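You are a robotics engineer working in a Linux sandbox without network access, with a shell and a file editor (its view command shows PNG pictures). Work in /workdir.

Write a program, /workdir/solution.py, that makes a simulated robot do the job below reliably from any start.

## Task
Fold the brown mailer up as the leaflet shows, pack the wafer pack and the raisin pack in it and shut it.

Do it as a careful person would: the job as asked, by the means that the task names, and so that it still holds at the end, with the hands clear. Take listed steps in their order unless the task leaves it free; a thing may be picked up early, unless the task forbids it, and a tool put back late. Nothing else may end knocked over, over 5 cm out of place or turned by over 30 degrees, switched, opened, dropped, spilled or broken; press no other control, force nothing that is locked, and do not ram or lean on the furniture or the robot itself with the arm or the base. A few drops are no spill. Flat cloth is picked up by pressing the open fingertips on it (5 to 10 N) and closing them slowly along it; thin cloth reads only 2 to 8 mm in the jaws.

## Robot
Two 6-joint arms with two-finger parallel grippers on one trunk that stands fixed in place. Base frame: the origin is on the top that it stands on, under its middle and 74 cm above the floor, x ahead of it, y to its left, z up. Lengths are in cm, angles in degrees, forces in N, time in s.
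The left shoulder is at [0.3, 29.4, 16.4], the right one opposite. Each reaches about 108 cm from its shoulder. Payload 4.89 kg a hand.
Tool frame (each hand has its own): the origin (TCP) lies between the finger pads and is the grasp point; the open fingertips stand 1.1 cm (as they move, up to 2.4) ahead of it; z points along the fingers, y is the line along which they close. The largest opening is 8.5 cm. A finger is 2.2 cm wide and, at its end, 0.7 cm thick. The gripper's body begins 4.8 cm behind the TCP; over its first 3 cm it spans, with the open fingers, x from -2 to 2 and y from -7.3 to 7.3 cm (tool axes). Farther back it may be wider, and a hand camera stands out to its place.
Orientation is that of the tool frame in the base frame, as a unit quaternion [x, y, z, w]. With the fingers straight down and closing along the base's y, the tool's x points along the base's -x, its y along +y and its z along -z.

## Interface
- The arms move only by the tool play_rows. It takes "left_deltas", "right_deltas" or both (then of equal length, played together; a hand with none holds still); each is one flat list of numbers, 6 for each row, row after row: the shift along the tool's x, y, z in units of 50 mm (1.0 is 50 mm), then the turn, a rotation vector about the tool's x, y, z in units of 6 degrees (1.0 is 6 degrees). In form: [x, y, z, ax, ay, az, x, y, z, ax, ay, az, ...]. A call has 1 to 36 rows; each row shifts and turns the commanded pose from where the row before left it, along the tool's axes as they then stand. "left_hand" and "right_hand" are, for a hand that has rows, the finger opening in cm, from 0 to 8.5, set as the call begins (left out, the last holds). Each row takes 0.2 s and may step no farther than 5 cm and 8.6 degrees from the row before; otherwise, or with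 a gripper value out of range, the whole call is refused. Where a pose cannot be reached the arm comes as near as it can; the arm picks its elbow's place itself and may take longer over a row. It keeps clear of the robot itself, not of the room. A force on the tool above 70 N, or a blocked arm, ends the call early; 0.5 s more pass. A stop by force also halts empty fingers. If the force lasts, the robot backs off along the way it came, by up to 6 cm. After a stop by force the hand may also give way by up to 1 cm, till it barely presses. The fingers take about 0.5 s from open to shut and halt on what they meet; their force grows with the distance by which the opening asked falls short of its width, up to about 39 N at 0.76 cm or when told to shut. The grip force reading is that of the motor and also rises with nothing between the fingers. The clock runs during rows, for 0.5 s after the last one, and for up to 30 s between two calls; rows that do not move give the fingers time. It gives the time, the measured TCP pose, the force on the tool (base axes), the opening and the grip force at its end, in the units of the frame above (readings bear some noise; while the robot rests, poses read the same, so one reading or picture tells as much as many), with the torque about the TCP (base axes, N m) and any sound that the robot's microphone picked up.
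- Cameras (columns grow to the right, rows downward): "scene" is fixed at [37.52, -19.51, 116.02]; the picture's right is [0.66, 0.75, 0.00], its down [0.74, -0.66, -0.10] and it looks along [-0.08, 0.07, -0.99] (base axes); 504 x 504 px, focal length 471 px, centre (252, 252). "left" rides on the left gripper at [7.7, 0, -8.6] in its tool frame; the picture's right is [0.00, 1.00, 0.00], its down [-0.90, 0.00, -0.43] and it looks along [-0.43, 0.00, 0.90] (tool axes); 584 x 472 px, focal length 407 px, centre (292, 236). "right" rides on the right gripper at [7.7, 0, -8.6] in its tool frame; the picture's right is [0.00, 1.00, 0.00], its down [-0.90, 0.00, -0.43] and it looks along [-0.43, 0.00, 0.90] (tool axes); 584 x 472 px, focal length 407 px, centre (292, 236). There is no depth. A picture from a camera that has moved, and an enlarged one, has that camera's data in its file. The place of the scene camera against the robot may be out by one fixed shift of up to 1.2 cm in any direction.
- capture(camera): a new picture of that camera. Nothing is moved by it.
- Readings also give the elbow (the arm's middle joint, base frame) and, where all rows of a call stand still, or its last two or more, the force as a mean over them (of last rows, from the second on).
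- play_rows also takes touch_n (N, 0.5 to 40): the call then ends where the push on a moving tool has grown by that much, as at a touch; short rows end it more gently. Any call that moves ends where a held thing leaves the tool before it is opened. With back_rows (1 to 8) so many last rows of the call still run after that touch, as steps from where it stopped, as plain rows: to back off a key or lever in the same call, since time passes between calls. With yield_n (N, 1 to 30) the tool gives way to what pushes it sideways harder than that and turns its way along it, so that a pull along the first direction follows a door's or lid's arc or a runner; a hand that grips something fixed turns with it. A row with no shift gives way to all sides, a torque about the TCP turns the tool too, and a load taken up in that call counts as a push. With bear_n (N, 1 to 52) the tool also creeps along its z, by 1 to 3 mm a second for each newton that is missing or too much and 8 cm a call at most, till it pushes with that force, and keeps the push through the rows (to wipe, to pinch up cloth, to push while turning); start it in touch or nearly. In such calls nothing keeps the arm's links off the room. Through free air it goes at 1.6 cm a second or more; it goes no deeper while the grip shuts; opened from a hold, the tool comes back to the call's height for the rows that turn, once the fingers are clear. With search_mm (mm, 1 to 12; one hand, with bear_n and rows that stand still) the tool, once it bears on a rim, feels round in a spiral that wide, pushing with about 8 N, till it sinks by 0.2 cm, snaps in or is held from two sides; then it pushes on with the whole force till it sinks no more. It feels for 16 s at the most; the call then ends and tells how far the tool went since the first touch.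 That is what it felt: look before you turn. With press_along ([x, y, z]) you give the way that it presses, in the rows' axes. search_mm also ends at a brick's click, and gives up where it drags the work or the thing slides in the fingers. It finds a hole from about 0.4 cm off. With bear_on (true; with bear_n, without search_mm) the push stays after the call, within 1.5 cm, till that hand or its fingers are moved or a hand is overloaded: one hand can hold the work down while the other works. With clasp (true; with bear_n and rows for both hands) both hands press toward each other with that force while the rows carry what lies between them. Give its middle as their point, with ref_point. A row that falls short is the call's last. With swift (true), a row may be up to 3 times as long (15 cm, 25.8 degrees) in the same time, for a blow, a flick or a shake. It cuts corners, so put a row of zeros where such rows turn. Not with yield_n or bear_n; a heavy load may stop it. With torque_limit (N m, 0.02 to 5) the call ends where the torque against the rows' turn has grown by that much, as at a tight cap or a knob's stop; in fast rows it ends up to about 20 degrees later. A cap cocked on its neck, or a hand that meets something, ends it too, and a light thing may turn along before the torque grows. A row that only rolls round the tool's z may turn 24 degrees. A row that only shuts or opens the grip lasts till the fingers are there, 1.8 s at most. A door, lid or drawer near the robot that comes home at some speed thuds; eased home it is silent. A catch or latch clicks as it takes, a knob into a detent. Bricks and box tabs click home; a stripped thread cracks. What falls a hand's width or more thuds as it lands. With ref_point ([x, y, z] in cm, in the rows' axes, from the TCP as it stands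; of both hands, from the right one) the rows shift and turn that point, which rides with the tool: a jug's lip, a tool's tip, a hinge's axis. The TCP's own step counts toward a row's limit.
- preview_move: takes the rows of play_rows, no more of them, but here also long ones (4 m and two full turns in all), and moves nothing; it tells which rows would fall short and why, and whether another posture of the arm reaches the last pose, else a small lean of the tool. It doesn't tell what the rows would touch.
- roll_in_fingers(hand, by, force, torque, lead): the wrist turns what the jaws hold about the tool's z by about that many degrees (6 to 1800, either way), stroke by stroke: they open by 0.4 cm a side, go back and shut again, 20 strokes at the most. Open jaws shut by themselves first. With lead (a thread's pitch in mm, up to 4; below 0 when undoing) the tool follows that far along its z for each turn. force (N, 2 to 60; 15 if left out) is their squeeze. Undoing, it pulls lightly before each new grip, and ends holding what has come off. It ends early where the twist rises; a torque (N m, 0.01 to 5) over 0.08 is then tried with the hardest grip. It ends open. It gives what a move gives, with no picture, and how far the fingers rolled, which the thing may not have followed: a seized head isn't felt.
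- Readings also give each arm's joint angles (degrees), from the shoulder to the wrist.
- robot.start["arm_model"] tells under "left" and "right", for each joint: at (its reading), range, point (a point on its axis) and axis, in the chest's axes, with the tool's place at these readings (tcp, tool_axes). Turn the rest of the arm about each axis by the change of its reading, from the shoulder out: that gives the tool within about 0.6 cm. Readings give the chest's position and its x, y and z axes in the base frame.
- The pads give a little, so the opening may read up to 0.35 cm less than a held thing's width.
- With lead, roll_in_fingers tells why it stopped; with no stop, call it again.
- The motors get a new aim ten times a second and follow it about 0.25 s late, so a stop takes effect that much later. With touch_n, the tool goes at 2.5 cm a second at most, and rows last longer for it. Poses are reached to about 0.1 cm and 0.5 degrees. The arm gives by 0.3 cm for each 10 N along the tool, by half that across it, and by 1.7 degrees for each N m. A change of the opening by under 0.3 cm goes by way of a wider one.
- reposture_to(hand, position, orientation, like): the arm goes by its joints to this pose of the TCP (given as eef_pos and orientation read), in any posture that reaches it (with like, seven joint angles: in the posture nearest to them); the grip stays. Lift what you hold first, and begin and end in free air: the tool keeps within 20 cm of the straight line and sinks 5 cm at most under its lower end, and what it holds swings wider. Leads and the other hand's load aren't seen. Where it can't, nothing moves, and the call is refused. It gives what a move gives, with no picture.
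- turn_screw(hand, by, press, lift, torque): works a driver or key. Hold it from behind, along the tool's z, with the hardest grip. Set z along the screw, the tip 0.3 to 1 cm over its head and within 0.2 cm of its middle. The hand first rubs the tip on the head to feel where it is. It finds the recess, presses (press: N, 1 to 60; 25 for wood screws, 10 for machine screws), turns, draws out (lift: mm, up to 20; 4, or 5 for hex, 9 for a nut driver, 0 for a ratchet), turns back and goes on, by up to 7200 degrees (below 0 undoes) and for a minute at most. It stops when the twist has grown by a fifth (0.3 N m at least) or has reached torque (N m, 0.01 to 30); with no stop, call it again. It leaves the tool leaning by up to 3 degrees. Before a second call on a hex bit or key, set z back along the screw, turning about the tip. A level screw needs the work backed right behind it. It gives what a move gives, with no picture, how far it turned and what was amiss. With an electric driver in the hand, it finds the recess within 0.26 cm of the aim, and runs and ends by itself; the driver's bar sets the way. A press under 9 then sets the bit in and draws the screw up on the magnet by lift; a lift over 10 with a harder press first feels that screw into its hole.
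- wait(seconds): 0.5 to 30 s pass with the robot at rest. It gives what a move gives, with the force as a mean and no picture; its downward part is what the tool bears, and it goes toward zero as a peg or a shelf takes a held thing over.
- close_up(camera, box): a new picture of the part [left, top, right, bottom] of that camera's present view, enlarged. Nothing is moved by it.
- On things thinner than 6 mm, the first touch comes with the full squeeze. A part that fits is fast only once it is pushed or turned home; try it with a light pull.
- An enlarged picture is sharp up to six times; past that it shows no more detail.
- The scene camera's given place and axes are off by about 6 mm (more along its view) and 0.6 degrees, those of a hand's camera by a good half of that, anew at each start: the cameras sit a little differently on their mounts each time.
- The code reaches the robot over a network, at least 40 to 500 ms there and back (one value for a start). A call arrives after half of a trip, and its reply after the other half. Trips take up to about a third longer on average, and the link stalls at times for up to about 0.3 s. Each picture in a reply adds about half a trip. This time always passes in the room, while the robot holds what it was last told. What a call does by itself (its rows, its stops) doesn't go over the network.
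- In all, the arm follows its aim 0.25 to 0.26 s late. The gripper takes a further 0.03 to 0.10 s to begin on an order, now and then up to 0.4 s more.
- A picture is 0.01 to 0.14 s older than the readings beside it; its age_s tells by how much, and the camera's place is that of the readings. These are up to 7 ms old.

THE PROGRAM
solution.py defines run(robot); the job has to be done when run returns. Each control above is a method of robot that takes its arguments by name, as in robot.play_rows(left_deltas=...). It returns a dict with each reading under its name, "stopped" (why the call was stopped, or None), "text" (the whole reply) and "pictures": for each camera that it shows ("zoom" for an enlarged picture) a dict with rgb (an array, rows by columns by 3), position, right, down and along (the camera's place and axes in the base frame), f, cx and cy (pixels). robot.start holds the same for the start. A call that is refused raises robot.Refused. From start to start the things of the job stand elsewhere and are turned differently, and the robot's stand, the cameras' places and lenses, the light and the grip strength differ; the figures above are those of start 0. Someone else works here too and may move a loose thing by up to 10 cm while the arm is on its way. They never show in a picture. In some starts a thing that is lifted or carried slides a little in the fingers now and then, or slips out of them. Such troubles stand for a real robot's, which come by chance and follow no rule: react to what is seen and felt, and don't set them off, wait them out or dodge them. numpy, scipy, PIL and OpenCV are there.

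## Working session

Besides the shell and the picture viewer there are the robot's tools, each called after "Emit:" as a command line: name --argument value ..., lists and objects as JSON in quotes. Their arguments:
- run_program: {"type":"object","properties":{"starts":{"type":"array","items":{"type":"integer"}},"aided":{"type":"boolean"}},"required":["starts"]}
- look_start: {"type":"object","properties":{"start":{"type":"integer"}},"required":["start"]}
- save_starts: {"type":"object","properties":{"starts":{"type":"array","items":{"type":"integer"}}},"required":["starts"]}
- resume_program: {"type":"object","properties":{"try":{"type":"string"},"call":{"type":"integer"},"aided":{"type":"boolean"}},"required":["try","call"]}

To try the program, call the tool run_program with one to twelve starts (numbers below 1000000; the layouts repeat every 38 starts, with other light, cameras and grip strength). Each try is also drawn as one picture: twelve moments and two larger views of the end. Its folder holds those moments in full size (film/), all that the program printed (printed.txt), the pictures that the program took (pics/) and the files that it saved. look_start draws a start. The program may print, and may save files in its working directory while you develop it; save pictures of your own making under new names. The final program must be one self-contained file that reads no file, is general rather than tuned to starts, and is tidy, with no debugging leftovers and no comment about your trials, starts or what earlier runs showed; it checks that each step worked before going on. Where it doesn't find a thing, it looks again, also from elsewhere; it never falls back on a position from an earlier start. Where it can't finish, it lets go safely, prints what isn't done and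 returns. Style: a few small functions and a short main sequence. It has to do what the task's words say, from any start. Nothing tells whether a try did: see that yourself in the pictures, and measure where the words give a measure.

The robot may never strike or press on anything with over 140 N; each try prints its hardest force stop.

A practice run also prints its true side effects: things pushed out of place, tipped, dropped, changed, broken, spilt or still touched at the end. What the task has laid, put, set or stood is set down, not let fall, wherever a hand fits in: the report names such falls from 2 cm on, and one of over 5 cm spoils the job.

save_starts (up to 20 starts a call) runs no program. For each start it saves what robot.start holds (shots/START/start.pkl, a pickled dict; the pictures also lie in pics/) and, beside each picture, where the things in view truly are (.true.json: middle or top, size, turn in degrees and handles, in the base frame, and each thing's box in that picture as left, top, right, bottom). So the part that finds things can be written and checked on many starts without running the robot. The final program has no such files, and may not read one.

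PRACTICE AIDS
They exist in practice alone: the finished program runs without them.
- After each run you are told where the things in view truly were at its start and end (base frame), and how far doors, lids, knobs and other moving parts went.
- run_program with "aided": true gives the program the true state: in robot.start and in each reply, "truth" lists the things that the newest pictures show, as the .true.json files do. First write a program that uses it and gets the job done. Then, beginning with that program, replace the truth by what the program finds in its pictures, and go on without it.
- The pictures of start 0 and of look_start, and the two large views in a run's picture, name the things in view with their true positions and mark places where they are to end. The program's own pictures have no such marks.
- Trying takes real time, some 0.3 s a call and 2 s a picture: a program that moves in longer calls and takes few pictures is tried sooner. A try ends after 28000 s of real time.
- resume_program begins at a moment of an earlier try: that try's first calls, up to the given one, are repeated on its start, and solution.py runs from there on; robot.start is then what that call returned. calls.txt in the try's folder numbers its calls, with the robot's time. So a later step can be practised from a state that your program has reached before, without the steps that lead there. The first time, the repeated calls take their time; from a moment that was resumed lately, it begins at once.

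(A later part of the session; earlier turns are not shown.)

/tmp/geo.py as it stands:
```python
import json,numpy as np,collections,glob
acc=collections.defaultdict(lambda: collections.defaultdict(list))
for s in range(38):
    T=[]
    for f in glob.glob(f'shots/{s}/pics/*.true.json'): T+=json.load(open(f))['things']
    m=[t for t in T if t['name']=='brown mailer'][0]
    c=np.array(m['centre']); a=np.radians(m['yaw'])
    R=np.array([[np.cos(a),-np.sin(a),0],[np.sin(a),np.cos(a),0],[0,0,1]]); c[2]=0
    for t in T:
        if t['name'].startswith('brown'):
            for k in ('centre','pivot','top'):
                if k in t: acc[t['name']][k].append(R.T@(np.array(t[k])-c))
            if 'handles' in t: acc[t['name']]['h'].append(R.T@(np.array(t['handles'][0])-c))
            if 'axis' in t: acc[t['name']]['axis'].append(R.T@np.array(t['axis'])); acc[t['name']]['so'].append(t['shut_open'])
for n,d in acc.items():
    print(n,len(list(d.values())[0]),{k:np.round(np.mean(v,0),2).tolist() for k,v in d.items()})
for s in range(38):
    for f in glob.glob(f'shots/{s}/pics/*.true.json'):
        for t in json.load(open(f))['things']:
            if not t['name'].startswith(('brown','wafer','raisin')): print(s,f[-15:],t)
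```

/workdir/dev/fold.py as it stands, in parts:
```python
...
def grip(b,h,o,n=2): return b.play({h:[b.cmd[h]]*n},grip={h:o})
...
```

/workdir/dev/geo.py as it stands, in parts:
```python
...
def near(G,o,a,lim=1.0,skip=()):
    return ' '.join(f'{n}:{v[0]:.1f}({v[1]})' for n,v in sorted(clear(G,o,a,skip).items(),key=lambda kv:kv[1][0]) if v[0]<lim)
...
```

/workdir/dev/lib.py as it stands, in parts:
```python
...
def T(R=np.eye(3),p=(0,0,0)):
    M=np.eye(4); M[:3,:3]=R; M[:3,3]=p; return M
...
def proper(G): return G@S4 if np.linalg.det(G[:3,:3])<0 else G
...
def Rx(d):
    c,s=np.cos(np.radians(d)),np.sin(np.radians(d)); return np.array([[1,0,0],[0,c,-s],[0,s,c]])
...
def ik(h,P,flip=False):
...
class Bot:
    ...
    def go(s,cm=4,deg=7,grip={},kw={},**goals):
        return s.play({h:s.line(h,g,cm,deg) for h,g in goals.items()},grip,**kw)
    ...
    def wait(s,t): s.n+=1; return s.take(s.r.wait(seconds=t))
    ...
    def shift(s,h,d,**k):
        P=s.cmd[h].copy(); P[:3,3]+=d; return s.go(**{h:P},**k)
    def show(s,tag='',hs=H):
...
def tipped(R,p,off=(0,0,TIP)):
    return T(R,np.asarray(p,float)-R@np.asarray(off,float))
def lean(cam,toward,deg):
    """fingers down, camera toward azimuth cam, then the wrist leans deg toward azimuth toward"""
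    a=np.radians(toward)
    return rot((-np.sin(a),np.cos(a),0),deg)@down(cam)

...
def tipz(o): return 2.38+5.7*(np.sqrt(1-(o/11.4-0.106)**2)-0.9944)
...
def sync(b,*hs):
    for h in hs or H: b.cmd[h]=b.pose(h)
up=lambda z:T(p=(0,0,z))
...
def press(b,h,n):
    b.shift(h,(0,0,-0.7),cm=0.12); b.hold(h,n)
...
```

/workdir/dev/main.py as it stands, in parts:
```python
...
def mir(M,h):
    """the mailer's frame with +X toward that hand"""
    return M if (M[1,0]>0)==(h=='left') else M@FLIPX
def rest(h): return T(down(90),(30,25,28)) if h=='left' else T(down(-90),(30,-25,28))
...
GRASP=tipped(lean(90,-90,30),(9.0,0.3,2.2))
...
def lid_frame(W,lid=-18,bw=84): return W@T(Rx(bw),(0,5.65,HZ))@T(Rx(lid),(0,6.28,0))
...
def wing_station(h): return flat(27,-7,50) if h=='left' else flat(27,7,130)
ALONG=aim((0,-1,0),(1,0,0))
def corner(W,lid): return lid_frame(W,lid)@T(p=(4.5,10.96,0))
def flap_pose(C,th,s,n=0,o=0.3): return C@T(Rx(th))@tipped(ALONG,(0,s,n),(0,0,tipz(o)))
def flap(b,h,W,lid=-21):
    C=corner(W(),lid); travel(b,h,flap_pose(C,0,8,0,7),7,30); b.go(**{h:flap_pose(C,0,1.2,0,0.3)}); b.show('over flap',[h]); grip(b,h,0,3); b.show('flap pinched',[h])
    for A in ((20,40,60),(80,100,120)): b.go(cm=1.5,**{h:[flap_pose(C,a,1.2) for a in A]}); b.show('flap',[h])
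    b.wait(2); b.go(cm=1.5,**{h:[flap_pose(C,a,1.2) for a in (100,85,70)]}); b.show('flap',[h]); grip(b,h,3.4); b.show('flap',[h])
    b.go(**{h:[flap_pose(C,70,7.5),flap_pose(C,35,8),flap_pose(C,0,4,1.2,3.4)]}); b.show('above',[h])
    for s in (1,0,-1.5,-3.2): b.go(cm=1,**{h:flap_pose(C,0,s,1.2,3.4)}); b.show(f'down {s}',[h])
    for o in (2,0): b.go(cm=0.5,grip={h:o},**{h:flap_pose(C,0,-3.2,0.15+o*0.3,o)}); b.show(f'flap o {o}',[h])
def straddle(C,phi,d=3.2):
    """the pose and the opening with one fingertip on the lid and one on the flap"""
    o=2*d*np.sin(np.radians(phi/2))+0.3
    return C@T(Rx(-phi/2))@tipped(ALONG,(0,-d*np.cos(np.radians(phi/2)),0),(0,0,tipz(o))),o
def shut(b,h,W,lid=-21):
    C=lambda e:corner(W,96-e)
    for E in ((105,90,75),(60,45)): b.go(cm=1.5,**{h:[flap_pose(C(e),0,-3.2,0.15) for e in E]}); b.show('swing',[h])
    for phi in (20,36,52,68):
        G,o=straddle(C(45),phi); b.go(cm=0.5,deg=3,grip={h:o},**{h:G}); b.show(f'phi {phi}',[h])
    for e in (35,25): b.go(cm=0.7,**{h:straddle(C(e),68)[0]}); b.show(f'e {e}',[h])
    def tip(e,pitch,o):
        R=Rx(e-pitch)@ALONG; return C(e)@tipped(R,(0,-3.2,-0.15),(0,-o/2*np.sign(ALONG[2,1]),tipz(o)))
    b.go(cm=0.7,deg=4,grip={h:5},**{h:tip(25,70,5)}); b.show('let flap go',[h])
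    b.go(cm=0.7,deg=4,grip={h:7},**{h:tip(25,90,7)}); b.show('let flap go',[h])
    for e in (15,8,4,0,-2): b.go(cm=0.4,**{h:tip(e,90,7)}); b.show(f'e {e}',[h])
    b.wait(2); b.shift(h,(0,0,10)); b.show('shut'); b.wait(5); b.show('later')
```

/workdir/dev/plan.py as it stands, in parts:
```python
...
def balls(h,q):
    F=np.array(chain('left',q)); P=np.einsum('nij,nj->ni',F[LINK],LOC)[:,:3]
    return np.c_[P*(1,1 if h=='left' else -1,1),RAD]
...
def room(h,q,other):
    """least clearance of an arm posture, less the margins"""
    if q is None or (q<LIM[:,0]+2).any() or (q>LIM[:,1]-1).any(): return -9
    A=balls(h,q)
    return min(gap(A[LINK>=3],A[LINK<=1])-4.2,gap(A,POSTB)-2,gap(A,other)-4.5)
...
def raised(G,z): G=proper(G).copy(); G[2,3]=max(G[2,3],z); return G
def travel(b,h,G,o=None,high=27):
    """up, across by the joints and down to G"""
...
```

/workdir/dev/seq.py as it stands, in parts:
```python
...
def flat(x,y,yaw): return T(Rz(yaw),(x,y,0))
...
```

```bash
cd /workdir; ls runs/071_start5 runs/071_start5/film runs/071_start5/pics; cat runs/071_start5/printed.txt | tail -60; cat dev/geo.py | head -100
```

```text
runs/071_start5:
calls.txt
film
film.png
pics
printed.txt
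solution.py

runs/071_start5/film:
00_368s.png
01_388s.png
02_388s.png
03_408s.png
04_430s.png
05_430s.png
06_454s.png
07_454s.png
08_478s.png
09_503s.png
10_503s.png
11_516s.png

runs/071_start5/pics:
312_zoom.json
312_zoom.png
[0] start l:30.4,9.6,11.9 e0.0,0.0,0.0 F0,-1,-0 o5.04 r:20.7,-13.6,3.9 e0.0,0.0,0.0 F1,0,12 o0.92 | M26.9,-7.0,50 bw=84 fw=84 lbe=90 liw=100 low=90 lwt=80 lid=-21 rbe=89 riw=97 rlw=98 row=90 rwt=83
[4] side pinched l:33.3,-0.7,4.3 e-0.2,0.0,0.0 F2,0,1 o0.98 | M26.9,-7.1,50 rfe=90
[11] at S l:22.0,14.5,4.2 e0.0,0.0,0.0 F-8,-3,28 o0.98 | M27.1,7.1,130 
[13] wing (11.9, -3.2) r:25.4,-12.5,9.2 e0.1,-0.0,-0.1 F0,-0,-0 o5.01 |  
[14] wing (12, -1.2) r:26.9,-11.5,10.0 e0.1,-0.1,-0.2 F-1,-0,1 o5.01 |  llw=2 lid=-19
[15] wing (11.7, 0.7) r:27.9,-10.1,10.7 e-0.0,-0.1,-0.2 F-1,-1,-1 o5.01 | M27.2,7.1,130 tilt1 llw=14
[16] wing (10.5, 2.3) r:28.2,-8.3,11.4 e-0.1,-0.1,-0.1 F0,-3,-0 o5.01 | M27.2,7.1,130 tilt2 llw=34
[17] wing (8.4, 3.2) r:27.6,-6.0,11.8 e0.0,0.0,-0.2 F2,-2,-0 o5.05 |  llw=90 lid=-8
[18] wing (6.5, 3.3) r:26.4,-4.6,11.9 e0.0,-0.1,-0.1 F1,-1,-0 o5.05 | M27.2,7.1,130 tilt1 llw=124 lid=-17
[19] wing (5.5, 2.5) r:25.3,-4.3,11.6 e0.1,-0.1,-0.1 F1,-2,-0 o5.05 |  llw=138 lid=-21 tf=2
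[20] wing o 3 r:25.4,-4.3,11.6 e0.1,-0.1,-0.2 F2,0,1 o3.07 | M27.2,7.1,130 llw=145 lid=-26
[21] wing o 1.5 r:25.4,-4.3,11.7 e0.1,-0.0,-0.2 F1,-1,1 o1.48 |  llw=160 lid=-23
[22] wing o 0.8 r:25.4,-4.3,11.7 e0.1,-0.0,-0.1 F1,-0,1 o0.72 |  llw=172 lid=-20
[23] waited r:25.4,-4.3,11.7 e0.1,-0.0,-0.1 F2,1,0 o0.72 |  
[24] wing done l:22.1,14.5,4.2 e0.1,0.0,-0.0 F-2,-1,24 o0.98 r:30.5,-9.7,11.9 e-0.0,-0.1,-0.0 F-2,-0,0 o5.05 |  bw=84 fw=84 lbe=90 liw=101 llw=98 low=90 lwt=79 rbe=90 rfe=90 riw=98 rlw=97 row=90 rwt=82
[27] over flap r:20.1,-4.4,19.4 e-0.0,0.3,-0.0 F0,-1,-1 o7.03 |  lid=-22
[28] flap pinched r:20.0,-4.4,19.4 e-0.1,0.3,-0.0 F0,0,-1 o0.28 |  lid=-20 tf=0
[29] flap r:22.9,-2.1,19.3 e0.1,0.3,0.1 F-0,2,-0 o0.31 | M27.2,7.0,130 tf=58
[30] flap r:24.3,-1.0,16.3 e0.2,0.3,0.3 F4,3,10 o0.31 |  lid=-18 tf=116
[32] flap r:23.3,-1.8,18.9 e0.1,0.3,0.1 F-1,-2,3 o0.31 |  tf=69
[33] flap r:23.4,-1.8,18.9 e0.2,0.3,0.1 F0,-0,0 o3.4 |  tf=64
[34] above r:20.1,-4.6,22.4 e0.1,0.2,0.0 F0,-0,-0 o3.4 |  
[35] down 1 r:21.0,-3.8,19.7 e0.0,0.2,0.0 F0,-0,1 o3.4 |  tf=72
[36] down 0 r:21.4,-3.5,18.9 e0.0,0.2,0.1 F-1,-0,3 o3.4 |  tf=89
[37] down -1.5 r:22.0,-3.0,17.7 e0.1,0.2,0.2 F-1,1,5 o3.43 |  lid=-16 tf=116
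[38] down -3.2 r:22.7,-2.4,17.5 e0.2,0.4,1.5 F1,-4,36 o3.75 |  lid=-10
[39] flap o 2 r:22.3,-2.7,17.8 e0.2,0.3,1.9 F-0,-5,46 o2.65 |  lid=-15
[40] flap o 0 r:21.9,-3.0,17.7 e0.2,0.3,2.1 F-2,-6,47 o2.6 |  lid=-18
[44] free l:30.0,24.9,27.9 e0.0,-0.1,-0.1 F-1,0,0 o3.0 r:21.9,-3.0,17.7 e0.1,0.3,2.1 F-3,-7,48 o2.6 | M27.3,7.1,130 bw=83 fw=84 lbe=90 liw=101 llw=98 low=90 lwt=79 lid=-18 rbe=89 riw=98 rlw=97 rwt=81 tf=116
[45] swing r:27.4,1.6,16.4 e0.1,0.3,0.2 F0,1,3 o0.69 | M26.5,6.5,130 tilt31 lwt=78 lid=69
   ! stopped in row 4 (right hand): the held thing left the tool; the commanded pose is now the measured one
[46] swing r:28.7,2.7,15.4 e0.0,0.0,0.0 F-1,-0,1 o0.0 | M22.8,3.4,129 lid=53 tf=71
[47] phi 20 r:30.8,4.2,13.6 e0.0,0.0,0.0 F-1,0,0 o1.38 | M22.5,3.1,128 tf=74
[48] phi 36 r:30.9,4.3,13.6 e0.0,0.1,-0.0 F1,-0,1 o2.29 | M22.3,3.0,127 lid=51 tf=76
[49] phi 52 r:31.0,4.5,13.7 e-0.0,0.1,-0.0 F0,-0,-0 o3.09 | M22.1,2.8,126 
[50] phi 68 r:31.1,4.5,13.9 e-0.0,0.0,0.1 F-0,0,0 o3.88 | M21.8,2.6,126 lid=48 tf=78
[51] e 35 r:31.9,5.1,12.3 e-0.0,-0.0,-0.0 F0,1,0 o3.88 | M21.8,2.5,126 lid=35 tf=69
[52] e 25 r:32.7,5.7,10.8 e0.1,-0.1,0.0 F-1,-0,-0 o3.88 |  
[53] let flap go r:33.0,6.0,11.0 e0.1,0.1,0.0 F0,-1,0 o5.0 |  
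[54] let flap go r:33.1,6.2,11.6 e-0.1,-0.0,0.1 F0,-0,0 o6.99 | M21.8,2.5,125 
[55] e 15 r:33.7,6.5,10.3 e0.0,-0.0,0.0 F-0,1,-0 o6.99 |  
[56] e 8 r:33.8,6.7,9.3 e0.1,0.0,0.1 F-0,-1,-1 o6.99 |  
[57] e 4 r:33.8,6.8,8.7 e-0.0,0.1,-0.1 F-1,-0,-0 o6.99 |  
[58] e 0 r:33.8,6.7,8.2 e-0.1,-0.0,0.0 F-0,-0,0 o6.99 |  
[59] e -2 r:33.9,6.7,8.0 e0.0,-0.0,0.0 F1,-0,-0 o6.99 |  
[61] shut l:30.0,24.9,27.9 e0.0,-0.1,-0.1 F-0,0,0 o3.0 r:33.7,6.6,18.1 e-0.2,-0.1,0.2 F1,-0,-0 o6.99 |  fw=84 lbe=90 liw=101 llw=97 low=90 lwt=78 lid=35 rfe=90 riw=98 rlw=97 rwt=81 tf=69
[62] later l:30.0,24.9,27.9 e0.0,-0.1,-0.1 F1,0,-0 o3.0 r:33.7,6.6,18.0 e-0.1,-0.1,0.1 F0,-1,1 o6.99 |  fw=84 lbe=90 liw=101 llw=97 low=90 lwt=78 lid=35 rfe=90 riw=98 rlw=97 rwt=81 tf=69
import sys; sys.path.insert(0,'/workdir/dev')
from lib import *
import cv2
HZ=0.2
def about(p,axis,deg):
    R=rot(axis,deg); p=np.array(p,float); return T(R,p-R@p)
def mir(P,sx=1,sy=1): return [(sx*x,sy*y) for x,y in P]
def R_(x0,x1,y0,y1): return [(x0,y0),(x1,y0),(x1,y1),(x0,y1)]
EAR=[(9,5.95),(13.75,5.95),(14.1,6.3),(14.1,10.05),(11.7,11.5),(9,11.75)]
WING=[(8.22,12.15),(9.5,12.55),(10.9,13.4),(12.3,14.8),(13.65,16.7),(13.65,20.2),(8.45,22.2),(8.22,22.2)]
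PAN={'base':(None,None,None,R_(-9.33,9.33,-5.65,5.65)),
 'fw':('base',(0,-5.65,HZ),(-1,0,0),R_(-9,9,-11.87,-5.65)),
 'bw':('base',(0,5.65,HZ),(1,0,0),R_(-9,9,5.65,11.93)),
 'lid':('bw',(0,11.93,HZ),(1,0,0),R_(-8.3,8.3,11.93,22.89)),
 'tf':('lid',(0,22.89,HZ),(1,0,0),[(-7.95,22.89),(7.95,22.89),(7.95,27),(6.4,28.55),(-6.4,28.55),(-7.95,27)])}
for s,n in ((1,'r'),(-1,'l')):
    ax=(0,-s,0)
    PAN[n+'fe']=('fw',(9*s,0,HZ),ax,mir(EAR,s,-1)); PAN[n+'be']=('bw',(9*s,0,HZ),ax,mir(EAR,s))
    PAN[n+'lw']=('lid',(8.22*s,0,HZ),ax,mir(WING,s))
    PAN[n+'ow']=('base',(9.33*s,0,HZ),ax,mir(R_(9.33,15.63,-5.78,5.78),s))
    PAN[n+'wt']=(n+'ow',(15.63*s,0,HZ),ax,mir(R_(15.63,16.31,-5.5,5.5),s))
    PAN[n+'iw']=(n+'wt',(16.31*s,0,HZ),ax,mir(R_(16.31,22.4,-5.25,5.25),s))
def frames(a):
    F={'base':np.eye(4)}
    for n,(p,o,ax,_) in PAN.items():
        if p: F[n]=F[p]@about(o,ax,a.get(n,0))
    return F
def sample(P,d=0.25):
    P=np.array(P,np.float32); g=np.stack(np.meshgrid(np.arange(P[:,0].min(),P[:,0].max(),d),np.arange(P[:,1].min(),P[:,1].max(),d)),-1).reshape(-1,2)
    g=g[[cv2.pointPolygonTest(P,(float(x),float(y)),False)>0 for x,y in g]]
    e=np.concatenate([np.linspace(a,b,int(np.linalg.norm(a-b)/0.1)+2) for a,b in zip(P,np.roll(P,-1,0))])
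    g=np.vstack([g,e]); return np.c_[g,np.full(len(g),0.18),np.ones(len(g))]
PTS={n:sample(v[3]) for n,v in PAN.items()}
def boxes(o):
    t=tipz(o); h=o/2; W=6.3+o/8.5; B={}
    for s,n in ((1,'+'),(-1,'-')):
        Y=lambda a,b:sorted((s*a,s*b))
        B['pad'+n]=((-1.1,1.1),Y(h,h+0.7),(t-3.7,t))
        B['back'+n]=((-1.1,1.1),Y(h+0.7,h+1.35),(t-4.2,t-0.7))
        B['knuckle'+n]=((-2,2),Y(h+0.5,h+2.9),(t-6.5,t-4.0))
        B['link'+n]=((-2,2),Y(min(h+0.5,2),max(h+2.9,4.5)),(-4.8,t-5.3))
    B['palm']=((-2,2),(-W,W),(-8.5,-4.6)); B['body']=((-3.5,3.5),(-3.75,3.75),(-16,-8.5))
    B['block']=((-5.7,0),(-2,2),(-11.5,-7.7)); B['cam']=((6.4,9.8),(-1.7,1.7),(-11.3,-7.9)); B['arm']=((0,8),(-0.8,0.8),(-12,-10))
    B['wrist']=((-4.5,4.5),(-4.5,4.5),(-29,-16))
    return B
def clear(G,o,a,skip=()):
    """smallest gap of every panel to the gripper at pose G (mailer frame)"""
    F=frames(a); I=np.linalg.inv(G); B=boxes(o); names=list(B); A=np.array([B[k] for k in names]); c=A.mean(2); hh=(A[:,:,1]-A[:,:,0])/2; out={}
    for n in PAN:
        if n in skip: continue
        P=(PTS[n]@(I@F[n]).T)[:,:3]; d=np.abs(P[None]-c[:,None])-hh[:,None]
        sd=np.linalg.norm(np.maximum(d,0),axis=2)+np.minimum(d.max(2),0); k,i=np.unravel_index(sd.argmin(),sd.shape)
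        out[n]=(sd[k,i]-0.15,names[k],(F[n]@PTS[n][i])[:3])
    lo=min(((G@(x,y,z,1))[2],k) for k,b in B.items() for x in b[0] for y in b[1] for z in b[2]); out['table']=(lo[0],lo[1],np.zeros(3))
    return out
def near(G,o,a,lim=1.0,skip=()):
    return ' '.join(f'{n}:{v[0]:.1f}({v[1]})' for n,v in sorted(clear(G,o,a,skip).items(),key=lambda kv:kv[1][0]) if v[0]<lim)
def draw(a,tools,views=((-60,25),(-90,0.1),(0,0.1),(-90,89.9)),c=(4,0,8),S=9,N=380):
    F=frames(a); polys=[]
    for n,v in PAN.items(): polys.append(((np.c_[v[3],np.full(len(v[3]),0.18),np.ones(len(v[3]))]@F[n].T)[:,:3],(110,160,200)))
    for G,o in tools:
        for k,b in boxes(o).items():
            for ax in range(3):
                for sd in (0,1):
                    u,w=[i for i in range(3) if i!=ax]; P=np.zeros((4,4)); P[:,3]=1; P[:,ax]=b[ax][sd]
                    P[:,u]=[b[u][0],b[u][1],b[u][1],b[u][0]]; P[:,w]=[b[w][0],b[w][0],b[w][1],b[w][1]]; polys.append(((P@G.T)[:,:3],(150,150,150)))
    ims=[]
    for az,el in views:
        d=Rz(az)@Ry(-el)@(1,0,0); r=unit(np.cross((0,0,1),d)); u=np.cross(d,r); im=np.full((N,N,3),255,np.uint8)
        for P,col in sorted(polys,key=lambda p:p[0].mean(0)@d):
            q=np.round(np.c_[N/2+S*(P-c)@r,N/2-S*(P-c)@u]).astype(np.int32); o=im.copy(); cv2.fillPoly(o,[q],col); im=(0.6*o+0.4*im).astype(np.uint8); cv2.polylines(im,[q],True,(0,0,0))
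        ims.append(im)
    return np.hstack(ims)
STN=((T(Rz(90),(22,-7,0)),'left'),(T(Rz(-90),(22,7,0)),'right'))
def reach(G,st=STN):
    out=[]
    for m,h in st:
        q=ik(h,m@G); W=(m@G)@(0,0,-24.2,1)
        bad=q is None or (q<LIM[:,0]+3).any() or (q>LIM[:,1]-2).any()
        out.append(f"{np.round(q).astype(int) if q is not None else None} r{np.hypot(W[0]-6,abs(W[1])-42):.0f}{' BAD' if bad else ''}")
    return ' '.join(out)
def touch(R,a,n,p0,d,o=0,off=(0,0,TIP)):
    """slide tip from p0 along d until panel n is touched"""
    p=np.array(p0,float); sk=[k for k in PAN if k!=n]
    for i in range(60):
        g=clear(tipped(R,p,off),o,a,sk)[n]
        if abs(g[0])<0.01: break
        p+=d*g[0]*0.8
    return p,g
def armgap(B,LINK,M,a):
    """gap between the arm's balls (not the hand) and the card"""
    F=frames(a); out=[]
    for n in PAN:
        P=(PTS[n]@(M@F[n]).T)[:,:3]; A=B[LINK<5]
        out.append((round(float((np.linalg.norm(P[:,None]-A[None,:,:3],axis=2)-A[None,:,3]).min()),1),n))
    return min(out)
```

View /workdir/start0/pics/000_scene.png

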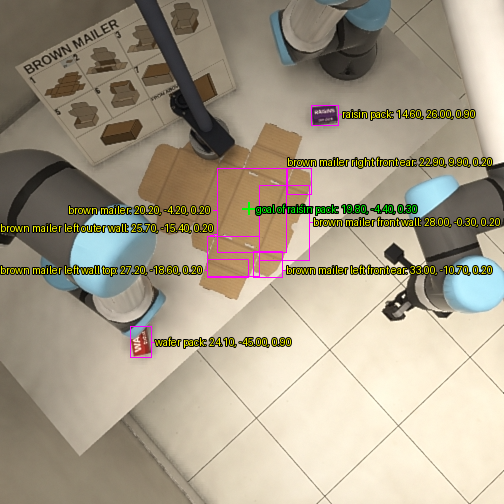

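View /workdir/runs/071_start5/film.png

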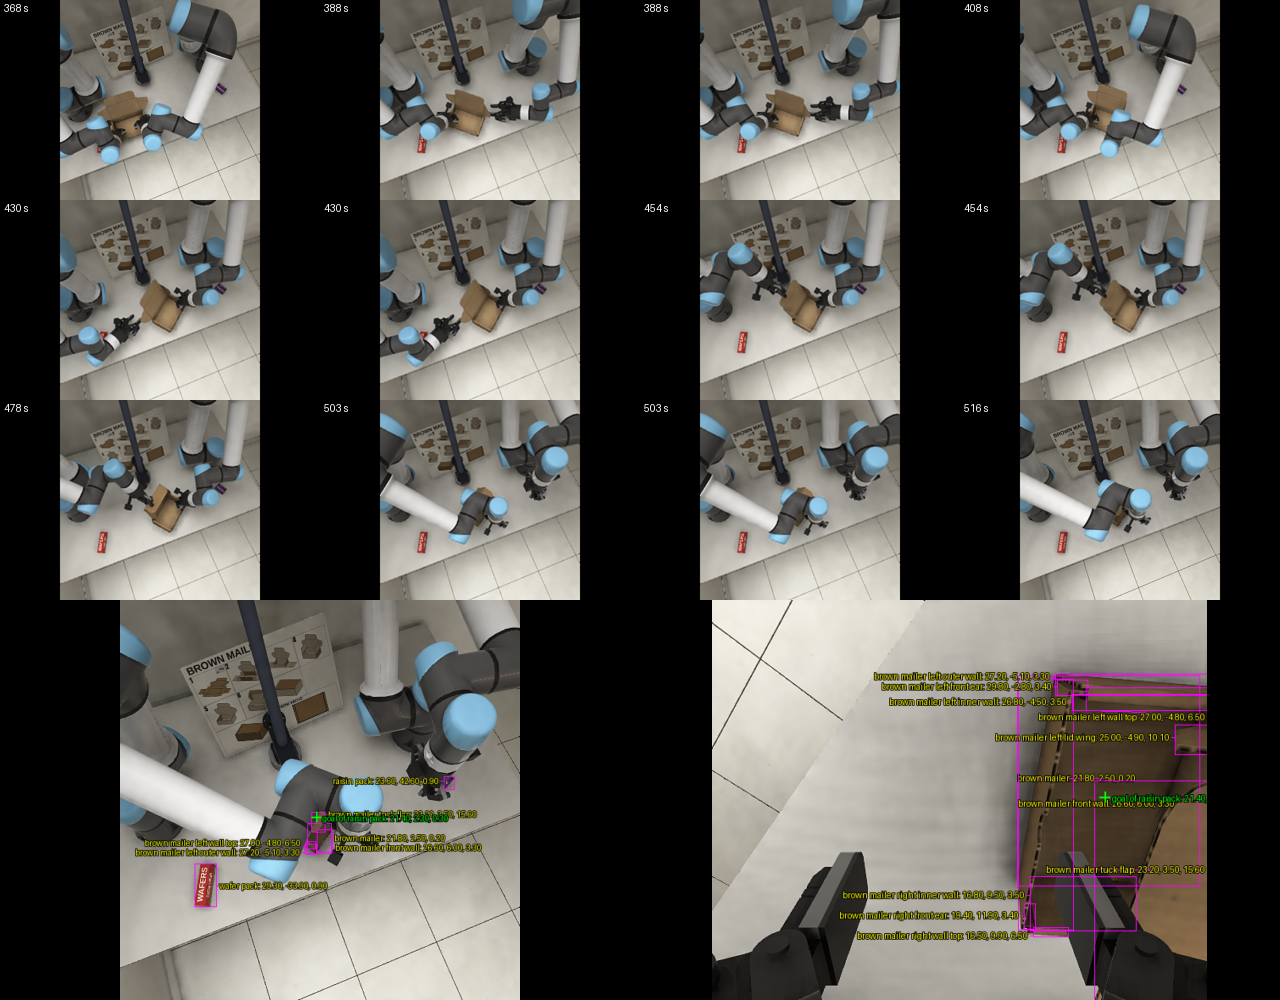

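```bash
cd /workdir; python - <<'E'
s=open('dev/main.py').read()
i=s.index("def flap(b,h,W")
s=s[:i]+'''def flap(b,h,W,lid=-21):
    C=corner(W(),lid); travel(b,h,flap_pose(C,0,8,0,7),7,30); b.go(**{h:flap_pose(C,0,1.2,0,0.3)}); b.show('over flap',[h]); grip(b,h,0,3); b.show('flap pinched',[h])
    b.go(cm=1.5,**{h:[flap_pose(C,a,1.2) for a in (20,40,60,80,100,108)]}); b.show('flap',[h])
    b.wait(2); b.go(cm=1.5,**{h:[flap_pose(C,a,1.2) for a in (100,85,65)]}); b.show('flap',[h]); grip(b,h,3.4); b.show('flap',[h])
    b.go(**{h:[flap_pose(C,65,7.5),up(8)@flap_pose(C,65,7.5)]})
BRACE=tipped(lean(0,0,18),(8.85,0,6.85),(-1.1,0,tipz(8.5)))
def brace(b,h,W):
    travel(b,h,mir(W,h)@up(0.5)@BRACE,8.5,16); press(b,h,30); b.show('braced',[h])
def straddle(W,e,k,tf=105,d=3.2,x=2):
    """the pose and the opening with one fingertip on the lid (e above level) and one on the flap; the tool stands k behind the lid's plane"""
    C=lid_frame(W,96-e)@T(p=(x,11.11,-0.15)); o=d*np.sin(np.radians(tf))/np.cos(np.radians(k))
    return C@tipped(Rx(-k)@ALONG,(0,*(d*cs(tf))),(0,o/2*np.sign(ALONG[2,1]),tipz(o))),o
def on_lid(W,e,w,o,d=3.9,x=2):
    return lid_frame(W,96-e)@tipped(Rx(e-w)@ALONG,(x,11.11-d,-0.15),(0,-o/2*np.sign(ALONG[2,1]),tipz(o)))
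def shut(b,h,W):
    G,o=straddle(W,116,5); travel(b,h,G@T(p=(0,0,-6)),o,30); b.show('above',[h]); b.go(cm=1,**{h:G}); b.show('straddled',[h])
    for E,k in (((105,95),5),((85,75),15),((65,55),25),((45,35),35),((25,18),45)):
        b.go(cm=1.2,grip={h:straddle(W,0,k)[1]},**{h:[straddle(W,e,k-5*(i==0))[0] for i,e in enumerate(E)]}); b.show(f'e {E[-1]}',[h])
    b.go(cm=0.7,deg=5,**{h:on_lid(W,16,90,4.4)}); b.show('let flap go',[h])
    b.go(cm=0.7,grip={h:8},**{h:on_lid(W,14,90,8)}); b.show('let flap go',[h])
    for e in (8,4,0,-3): b.go(cm=0.4,**{h:on_lid(W,e,90,8)}); b.show(f'e {e}',[h])
    b.wait(2); b.shift(h,(0,0,10)); b.show('shut'); b.wait(5); b.show('later')
'''
open('dev/main.py','w').write(s)
E
cat > /tmp/w/f1.py <<'E'
import sys; sys.path.insert(0,'/workdir/dev')
from main import *
import geo
a0=dict(bw=84,fw=84,lbe=90,rbe=90,lfe=90,rfe=90,low=90,row=90,lwt=80,rwt=80,liw=100,riw=100,llw=98,rlw=98)
I=np.eye(4)
for e,k in ((116,5),(95,5),(75,15),(55,25),(35,35),(18,45)):
    G,o=straddle(I,e,k); a=dict(a0,lid=96-e,tf=105); print(e,k,round(o,2),geo.near(G,o,a),'| brace',geo.near(BRACE,8.5,a))
for e,w,o in ((16,90,4.4),(14,90,8),(0,90,8)):
    print(e,w,geo.near(on_lid(I,e,w,o),o,dict(a0,lid=96-e,tf=85)))
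for S in [flat(x,y,yaw) for x in (24,27) for y in (-8,-4,0,4) for yaw in (90,100,110,120,130)]:
    qa=ik('left',proper(mir(S,'left')@BRACE)); oth=balls('left',qa); W=mir(S,'right')
    G,o=straddle(W,116,5)
    P=[raised(G@T(p=(0,0,-6)),30),G@T(p=(0,0,-6))]+[straddle(W,e,k)[0] for e,k in ((116,5),(95,5),(75,15),(55,25),(35,35),(18,45))]+[on_lid(W,0,90,8)]
    r=[room('right',ik('right',proper(G)),oth) for G in P]
    print(S[:2,3],round(np.degrees(np.arctan2(S[1,0],S[0,0]))),round(room('left',qa,balls('right',ik('right',rest('right')))),1),np.round(r,1))
E
python /tmp/w/f1.py; sed -n 205,262p runs/071_start5/calls.txt | cut -c1-100
```

```text
116 5 3.1 tf:-0.1(pad+) lid:-0.0(pad-) | brace rwt:0.0(pad+) row:0.0(pad+) riw:0.2(pad+) rfe:0.3(pad+) rbe:0.3(pad-) rlw:0.8(back-)
95 5 3.1 tf:-0.1(pad+) lid:-0.0(pad-) | brace rwt:0.0(pad+) row:0.0(pad+) riw:0.2(pad+) tf:0.2(block) rfe:0.3(pad+) rbe:0.3(pad-) rlw:0.7(pad-) lid:0.8(knuckle-)
75 15 3.2 tf:-0.1(pad+) lid:-0.0(pad-) | brace tf:0.0(block) rwt:0.0(pad+) row:0.0(pad+) riw:0.2(pad+) rfe:0.3(pad+) rbe:0.3(pad-) rlw:0.6(pad-) lid:0.7(back-)
55 25 3.41 tf:-0.1(pad+) lid:0.0(pad-) | brace rwt:0.0(pad+) row:0.0(pad+) riw:0.2(pad+) rfe:0.3(pad+) rbe:0.3(pad-) rlw:0.6(pad-) lid:0.6(back-) tf:0.8(block)
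35 35 3.77 tf:-0.1(pad+) lid:0.0(pad-) | brace rwt:0.0(pad+) row:0.0(pad+) riw:0.2(pad+) rfe:0.3(pad+) rbe:0.3(pad-) rlw:0.5(pad-) lid:0.5(pad-)
18 45 4.37 tf:-0.1(pad+) lid:-0.0(pad-) fw:0.5(back+) | brace rwt:0.0(pad+) row:0.0(pad+) riw:0.2(pad+) rfe:0.3(pad+) rbe:0.3(pad-) lid:0.4(pad-) rlw:0.5(pad-) tf:0.8(pad+)
16 90 lid:-0.0(pad-) tf:0.2(pad+)
14 90 lid:-0.0(pad-)
0 90 lid:-0.0(pad-)
[24. -8.] 90 10.5 [1.3 1.3 1.2 5.6 4.4 4.  3.9 4.  2.9]
[24. -8.] 100 9.1 [5.7 5.6 5.2 5.6 4.4 4.  3.9 4.  2.9]
[24. -8.] 110 7.1 [9.1 9.1 5.7 5.6 4.4 4.  3.9 4.  2.9]
[24. -8.] 120 5.4 [12.1  7.4  3.   5.6  4.4  4.   3.9  4.   2.9]
[24. -8.] 130 4.2 [9.2 4.5 1.5 5.6 4.4 4.  3.9 4.  2.9]
[24. -4.] 90 7.9 [-2.5 -2.6 -2.8  5.6  4.4  4.   3.9  4.   2.9]
[24. -4.] 100 6.7 [1.7 1.7 1.3 5.6 4.4 4.  3.9 4.  2.9]
[24. -4.] 110 6.2 [5.6 5.6 5.4 5.6 4.4 4.  3.9 4.  2.9]
[24. -4.] 120 6.1 [8.8 8.8 5.5 5.6 4.4 4.  3.9 4.  2.9]
[24. -4.] 130 4.4 [12.   7.1  3.3  5.6  4.4  4.   3.9  4.   2.9]
[24.  0.] 90 5.4 [-5.9 -6.  -6.3  4.8  4.4  4.   3.9  4.   2.9]
[24.  0.] 100 4.0 [-2.2 -2.3 -2.6  5.6  4.4  4.   3.9  4.   2.9]
[24.  0.] 110 3.2 [2.  2.  1.5 5.6 4.4 4.  3.9 4.  2.9]
[24.  0.] 120 3.2 [5.5 5.5 5.6 5.6 4.4 4.  3.9 4.  2.9]
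[24.  0.] 130 4.0 [8.7 8.6 5.9 5.6 4.4 4.  3.9 4.  2.9]
[24.  4.] 90 3.3 [-5.9 -6.  -7.2  3.2  4.4  4.   3.9  4.   2.9]
[24.  4.] 100 1.5 [-5.8 -5.9 -5.8  4.2  4.4  4.   3.9  4.   2.9]
[24.  4.] 110 0.4 [-2.  -2.1 -2.1  5.5  4.4  4.   3.9  4.   2.9]
[24.  4.] 120 0.1 [2.3 2.3 2.  5.6 4.4 4.  3.9 4.  2.9]
[24.  4.] 130 0.8 [5.9 5.9 6.1 5.6 4.4 4.  3.9 4.  2.9]
[27. -8.] 90 11.7 [1.1 1.1 2.  5.6 4.4 4.  3.9 4.  2.9]
[27. -8.] 100 10.6 [5.8 5.7 6.1 5.6 4.4 4.  3.9 4.  2.9]
[27. -8.] 110 10.0 [10.4  9.   5.4  5.6  4.4  4.   3.9  4.   2.9]
[27. -8.] 120 8.4 [12.1  7.1  2.9  5.6  4.4  4.   3.9  4.   2.9]
[27. -8.] 130 7.1 [9.2 4.5 1.7 5.6 4.4 4.  3.9 4.  2.9]
[27. -4.] 90 9.3 [-2.8 -2.9 -1.4  5.6  4.4  4.   3.9  4.   2.9]
[27. -4.] 100 7.9 [1.8 1.8 2.4 5.6 4.4 4.  3.9 4.  2.9]
[27. -4.] 110 7.2 [6.4 6.4 6.5 5.6 4.4 4.  3.9 4.  2.9]
[27. -4.] 120 7.2 [10.5  8.6  5.4  5.6  4.4  4.   3.9  4.   2.9]
[27. -4.] 130 7.3 [12.1  7.1  3.6  5.6  4.4  4.   3.9  4.   2.9]
[27.  0.] 90 6.9 [-6.4 -6.6 -4.5  5.6  4.4  4.   3.9  4.   2.9]
[27.  0.] 100 5.4 [-2.1 -2.1 -0.9  5.6  4.4  4.   3.9  4.   2.9]
[27.  0.] 110 4.4 [2.6 2.5 3.  5.6 4.4 4.  3.9 4.  2.9]
[27.  0.] 120 4.2 [7.2 7.2 7.1 5.6 4.4 4.  3.9 4.  2.9]
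[27.  0.] 130 4.7 [10.8  8.6  6.1  5.6  4.4  4.   3.9  4.   2.9]
[27.  4.] 90 4.9 [-7.3 -7.5 -4.7  5.3  4.4  4.   3.9  4.   2.9]
[27.  4.] 100 3.1 [-5.5 -5.7 -3.8  5.6  4.4  4.   3.9  4.   2.9]
[27.  4.] 110 1.9 [-1.1 -1.2 -0.1  5.6  4.4  4.   3.9  4.   2.9]
[27.  4.] 120 1.3 [3.5 3.5 3.9 5.6 4.4 4.  3.9 4.  2.9]
[27.  4.] 130 1.7 [8.2 8.2 7.1 5.6 4.4 4.  3.9 4.  2.9]
205 415.1 s play_rows
206 419.9 s play_rows
207 421.8 s play_rows
208 423.4 s play_rows
209 428.9 s play_rows
210 430.5 s play_rows
211 431.7 s play_rows
212 432.7 s play_rows
213 433.7 s play_rows
214 434.9 s play_rows
215 436.0 s play_rows
216 437.0 s play_rows
217 438.3 s play_rows
218 439.4 s play_rows
219 440.4 s play_rows
220 443.0 s wait
221 446.0 s play_rows
222 447.4 s play_rows
223 453.5 s play_rows
224 454.6 s play_rows
225 456.4 s play_rows
226 458.8 s play_rows
227 461.2 s play_rows
228 463.8 s wait
229 466.2 s play_rows
230 467.9 s play_rows
231 470.9 s play_rows
232 472.1 s play_rows
233 472.9 s play_rows
234 474.0 s play_rows
235 475.5 s play_rows
236 476.5 s play_rows
237 477.6 s play_rows
238 479.0 s play_rows
239 480.0 s play_rows
240 481.4 s play_rows
241 485.7 s play_rows
242 487.9 s play_rows
243 489.2 s play_rows
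244 491.3 s play_rows
245 492.5 s play_rows
246 493.7 s play_rows
247 494.9 s play_rows
248 496.2 s play_rows
249 497.4 s play_rows
250 498.6 s play_rows
251 500.4 s play_rows
252 501.8 s play_rows
253 503.1 s play_rows
254 504.1 s play_rows
255 505.1 s play_rows
256 505.9 s play_rows
257 508.5 s wait
258 509.8 s play_rows
259 515.4 s wait
260 515.5 s close_up
```

```bash
cd /workdir; sed -i 's/BRACE=tipped(lean(0,0,18),(8.85,0,6.85)/BRACE=tipped(lean(0,0,24),(8.85,0,6.9)/' dev/main.py
cat > solution.py <<'E'
import sys; sys.path.insert(0,'/workdir/dev')
from main import *
def run(robot):
    b=Bot(robot); b.show('start'); A,B='left','right'
    C=corner(mir(wing_station(B),B),-21)
    b.go(**{B:[flap_pose(C,65,7.5),up(8)@flap_pose(C,65,7.5)]})
    S=flat(25,-4,115)
    b.go(cm=2,deg=4,**{A:mir(S,A)@GRASP}); b.show('at S')
    grip(b,A,3,3); sync(b,A); b.go(**{A:b.cmd[A]@T(p=(0,0,-7))})
    brace(b,A,S); shut(b,B,mir(S,B))
    for h in H: travel(b,h,rest(h))
    b.show('end')
    robot.close_up(camera='scene',box=[170,170,340,340])
E
```

```text
(no output)
```

Emit:
resume_program --try "runs/071_start5" --call 230 --aided true

```text
start 5: the program ran to its end; ended at 476 s after 5 calls; force stops 0; side effects: none; picture: runs/072_start5/film.png
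truly, at the start (base frame, cm): brown mailer middle [29.7, -0.6, 0.2], turned 94.0 degrees; wafer pack middle [29.3, -33.9, 0.9], turned 156.0 degrees; brown mailer inside top [29.3, -0.7, 0.3], turned 94.0 degrees; raisin pack middle [23.6, 42.6, 0.9], turned -154.0 degrees; brown mailer right front ear middle [37.5, 11.4, 0.2], turned to -0.0 degrees (shut 90.0, open 0.0); brown mailer right inner wall middle [28.3, 18.7, 0.2], turned to 0.0 degrees (shut 90.0, open 0.0); brown mailer right wall top middle [28.6, 15.3, 0.2], turned to 0.0 degrees (shut 90.0, open 0.0); brown mailer left front ear middle [39.1, -11.5, 0.2], turned to -0.0 degrees (shut 90.0, open 0.0); brown mailer right outer wall middle [28.8, 11.8, 0.2], turned to -0.0 degrees (shut 90.0, open 0.0); brown mailer front wall middle [38.4, 0.0, 0.2], turned to 0.0 degrees (shut 90.0, open 0.0); brown mailer left inner wall middle [31.0, -20.0, 0.2], turned to 0.0 degrees (shut 90.0, open 0.0); brown mailer left wall top middle [30.8, -16.6, 0.2], turned to 0.0 degrees (shut 90.0, open 0.0); brown mailer left outer wall middle [30.6, -13.1, 0.2], turned to -0.0 degrees (shut 90.0, open 0.0); brown mailer right back ear middle [20.2, 10.2, 0.2], turned to 0.0 degrees (shut 90.0, open 0.0)
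truly, at the end (base frame, cm): brown mailer middle [25.1, -3.7, 0.2], turned 115.0 degrees; wafer pack middle [29.3, -33.9, 0.9], turned 156.0 degrees; brown mailer inside top [24.7, -3.9, 0.3], turned 115.0 degrees; brown mailer right wall top middle [21.2, 4.5, 6.5], turned to 81.3 degrees (shut 90.0, open 0.0); brown mailer right inner wall middle [21.4, 4.1, 3.5], turned to 97.9 degrees (shut 90.0, open 0.0); brown mailer right outer wall middle [21.1, 4.8, 3.3], turned to 89.6 degrees (shut 90.0, open 0.0); brown mailer right lid wing middle [15.7, 0.7, 12.4], turned to 97.3 degrees (shut 90.0, open 0.0); brown mailer right back ear middle [18.1, 3.0, 3.4], turned to 89.4 degrees (shut 90.0, open 0.0); brown mailer front wall middle [30.5, -1.2, 3.3], turned to 83.9 degrees (shut 90.0, open 0.0); brown mailer lid middle [17.2, -7.4, 11.4], turned to -18.2 degrees (shut 90.0, open 0.0); brown mailer back wall middle [19.6, -6.3, 3.3], turned to 83.4 degrees (shut 90.0, open 0.0); brown mailer tuck flap middle [16.7, -7.6, 18.5], turned to 64.5 degrees (shut 90.0, open 0.0); brown mailer left wall top middle [28.9, -11.9, 6.5], turned to 78.6 degrees (shut 90.0, open 0.0); brown mailer left lid wing middle [22.4, -13.7, 12.4], turned to 97.5 degrees (shut 90.0, open 0.0); brown mailer left front ear middle [32.0, -10.4, 3.4], turned to 89.5 degrees (shut 90.0, open 0.0); brown mailer left inner wall middle [28.7, -11.5, 3.5], turned to 100.6 degrees (shut 90.0, open 0.0)
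truly, parts that move: brown mailer right front ear turns from 90 (shut) to 0 (open) degrees: -0 at the start, -0 to -0 on the way, -0 at the end; brown mailer right inner wall turns from 90 (shut) to 0 (open) degrees: 0 at the start, 0 to 98 on the way, 97.9 at the end; brown mailer right wall top turns from 90 (shut) to 0 (open) degrees: 0 at the start, 0 to 82.7 on the way, 81.3 at the end; brown mailer left front ear turns from 90 (shut) to 0 (open) degrees: -0 at the start, -0 to 89.5 on the way, 89.5 at the end; brown mailer right outer wall turns from 90 (shut) to 0 (open) degrees: -0 at the start, -0 to 90.4 on the way, 89.6 at the end; brown mailer front wall turns from 90 (shut) to 0 (open) degrees: 0 at the start, 0 to 83.9 on the way, 83.9 at the end; brown mailer left inner wall turns from 90 (shut) to 0 (open) degrees: 0 at the start, 0 to 100.6 on the way, 100.6 at the end; brown mailer left wall top turns from 90 (shut) to 0 (open) degrees: 0 at the start, 0 to 80 on the way, 78.6 at the end
[0] start l:22.1,14.5,4.1 e0.0,0.0,0.0 F-1,-1,24 o0.97 r:23.4,-1.8,18.9 e0.0,0.0,0.0 F-1,-0,0 o3.39 | M27.2,7.0,130 bw=83 fw=84 lbe=90 lfe=90 liw=101 llw=98 low=90 lwt=79 lid=-18 riw=98 rlw=97 row=90 rwt=83 tf=64
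[2] at S l:22.0,4.8,4.1 e-0.0,0.2,-0.2 F-1,8,22 o0.97 r:26.0,0.1,31.8 e0.1,-0.1,-0.2 F1,-0,-0 o3.39 | M25.1,-3.7,115 bw=83 fw=84 lbe=90 lfe=90 liw=101 low=90 lwt=79 lid=-18 riw=98 rlw=97 row=90 rwt=83 tf=64
   ! left hand out of reach, approached as far as the arm can: row 2 (row 2: the arm would meet the other arm; short by 3.3 cm and 0.0 degrees)
[5] FAIL l:25.2,6.0,12.7 e0.1,0.1,-3.3 F0,-0,1 o3.02 r:26.0,0.1,31.8 e0.1,-0.1,-0.2 F-1,0,-0 o3.39 |  bw=83 fw=84 lfe=90 liw=101 llw=98 low=90 lwt=79 lid=-18 riw=98 rlw=97 row=90 rwt=81 tf=64
```

```bash
cd /workdir; cat > solution.py <<'E'
import sys; sys.path.insert(0,'/workdir/dev')
from main import *
def run(robot):
    b=Bot(robot); b.show('start'); A,B='left','right'
    C=corner(mir(wing_station(B),B),-21)
    b.go(**{B:[flap_pose(C,65,7.5),up(8)@flap_pose(C,65,7.5)]}); travel(b,B,rest(B))
    S=flat(25,-4,115)
    b.go(cm=2,deg=4,**{A:[mir(wing_station(B),A)@GRASP,mir(S,A)@GRASP]}); b.show('at S')
    grip(b,A,3,3); sync(b,A); b.go(**{A:b.cmd[A]@T(p=(0,0,-7))})
    brace(b,A,S); shut(b,B,mir(S,B))
    for h in H: travel(b,h,rest(h))
    b.show('end')
    robot.close_up(camera='scene',box=[170,170,340,340])
E
```

```text
(no output)
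```

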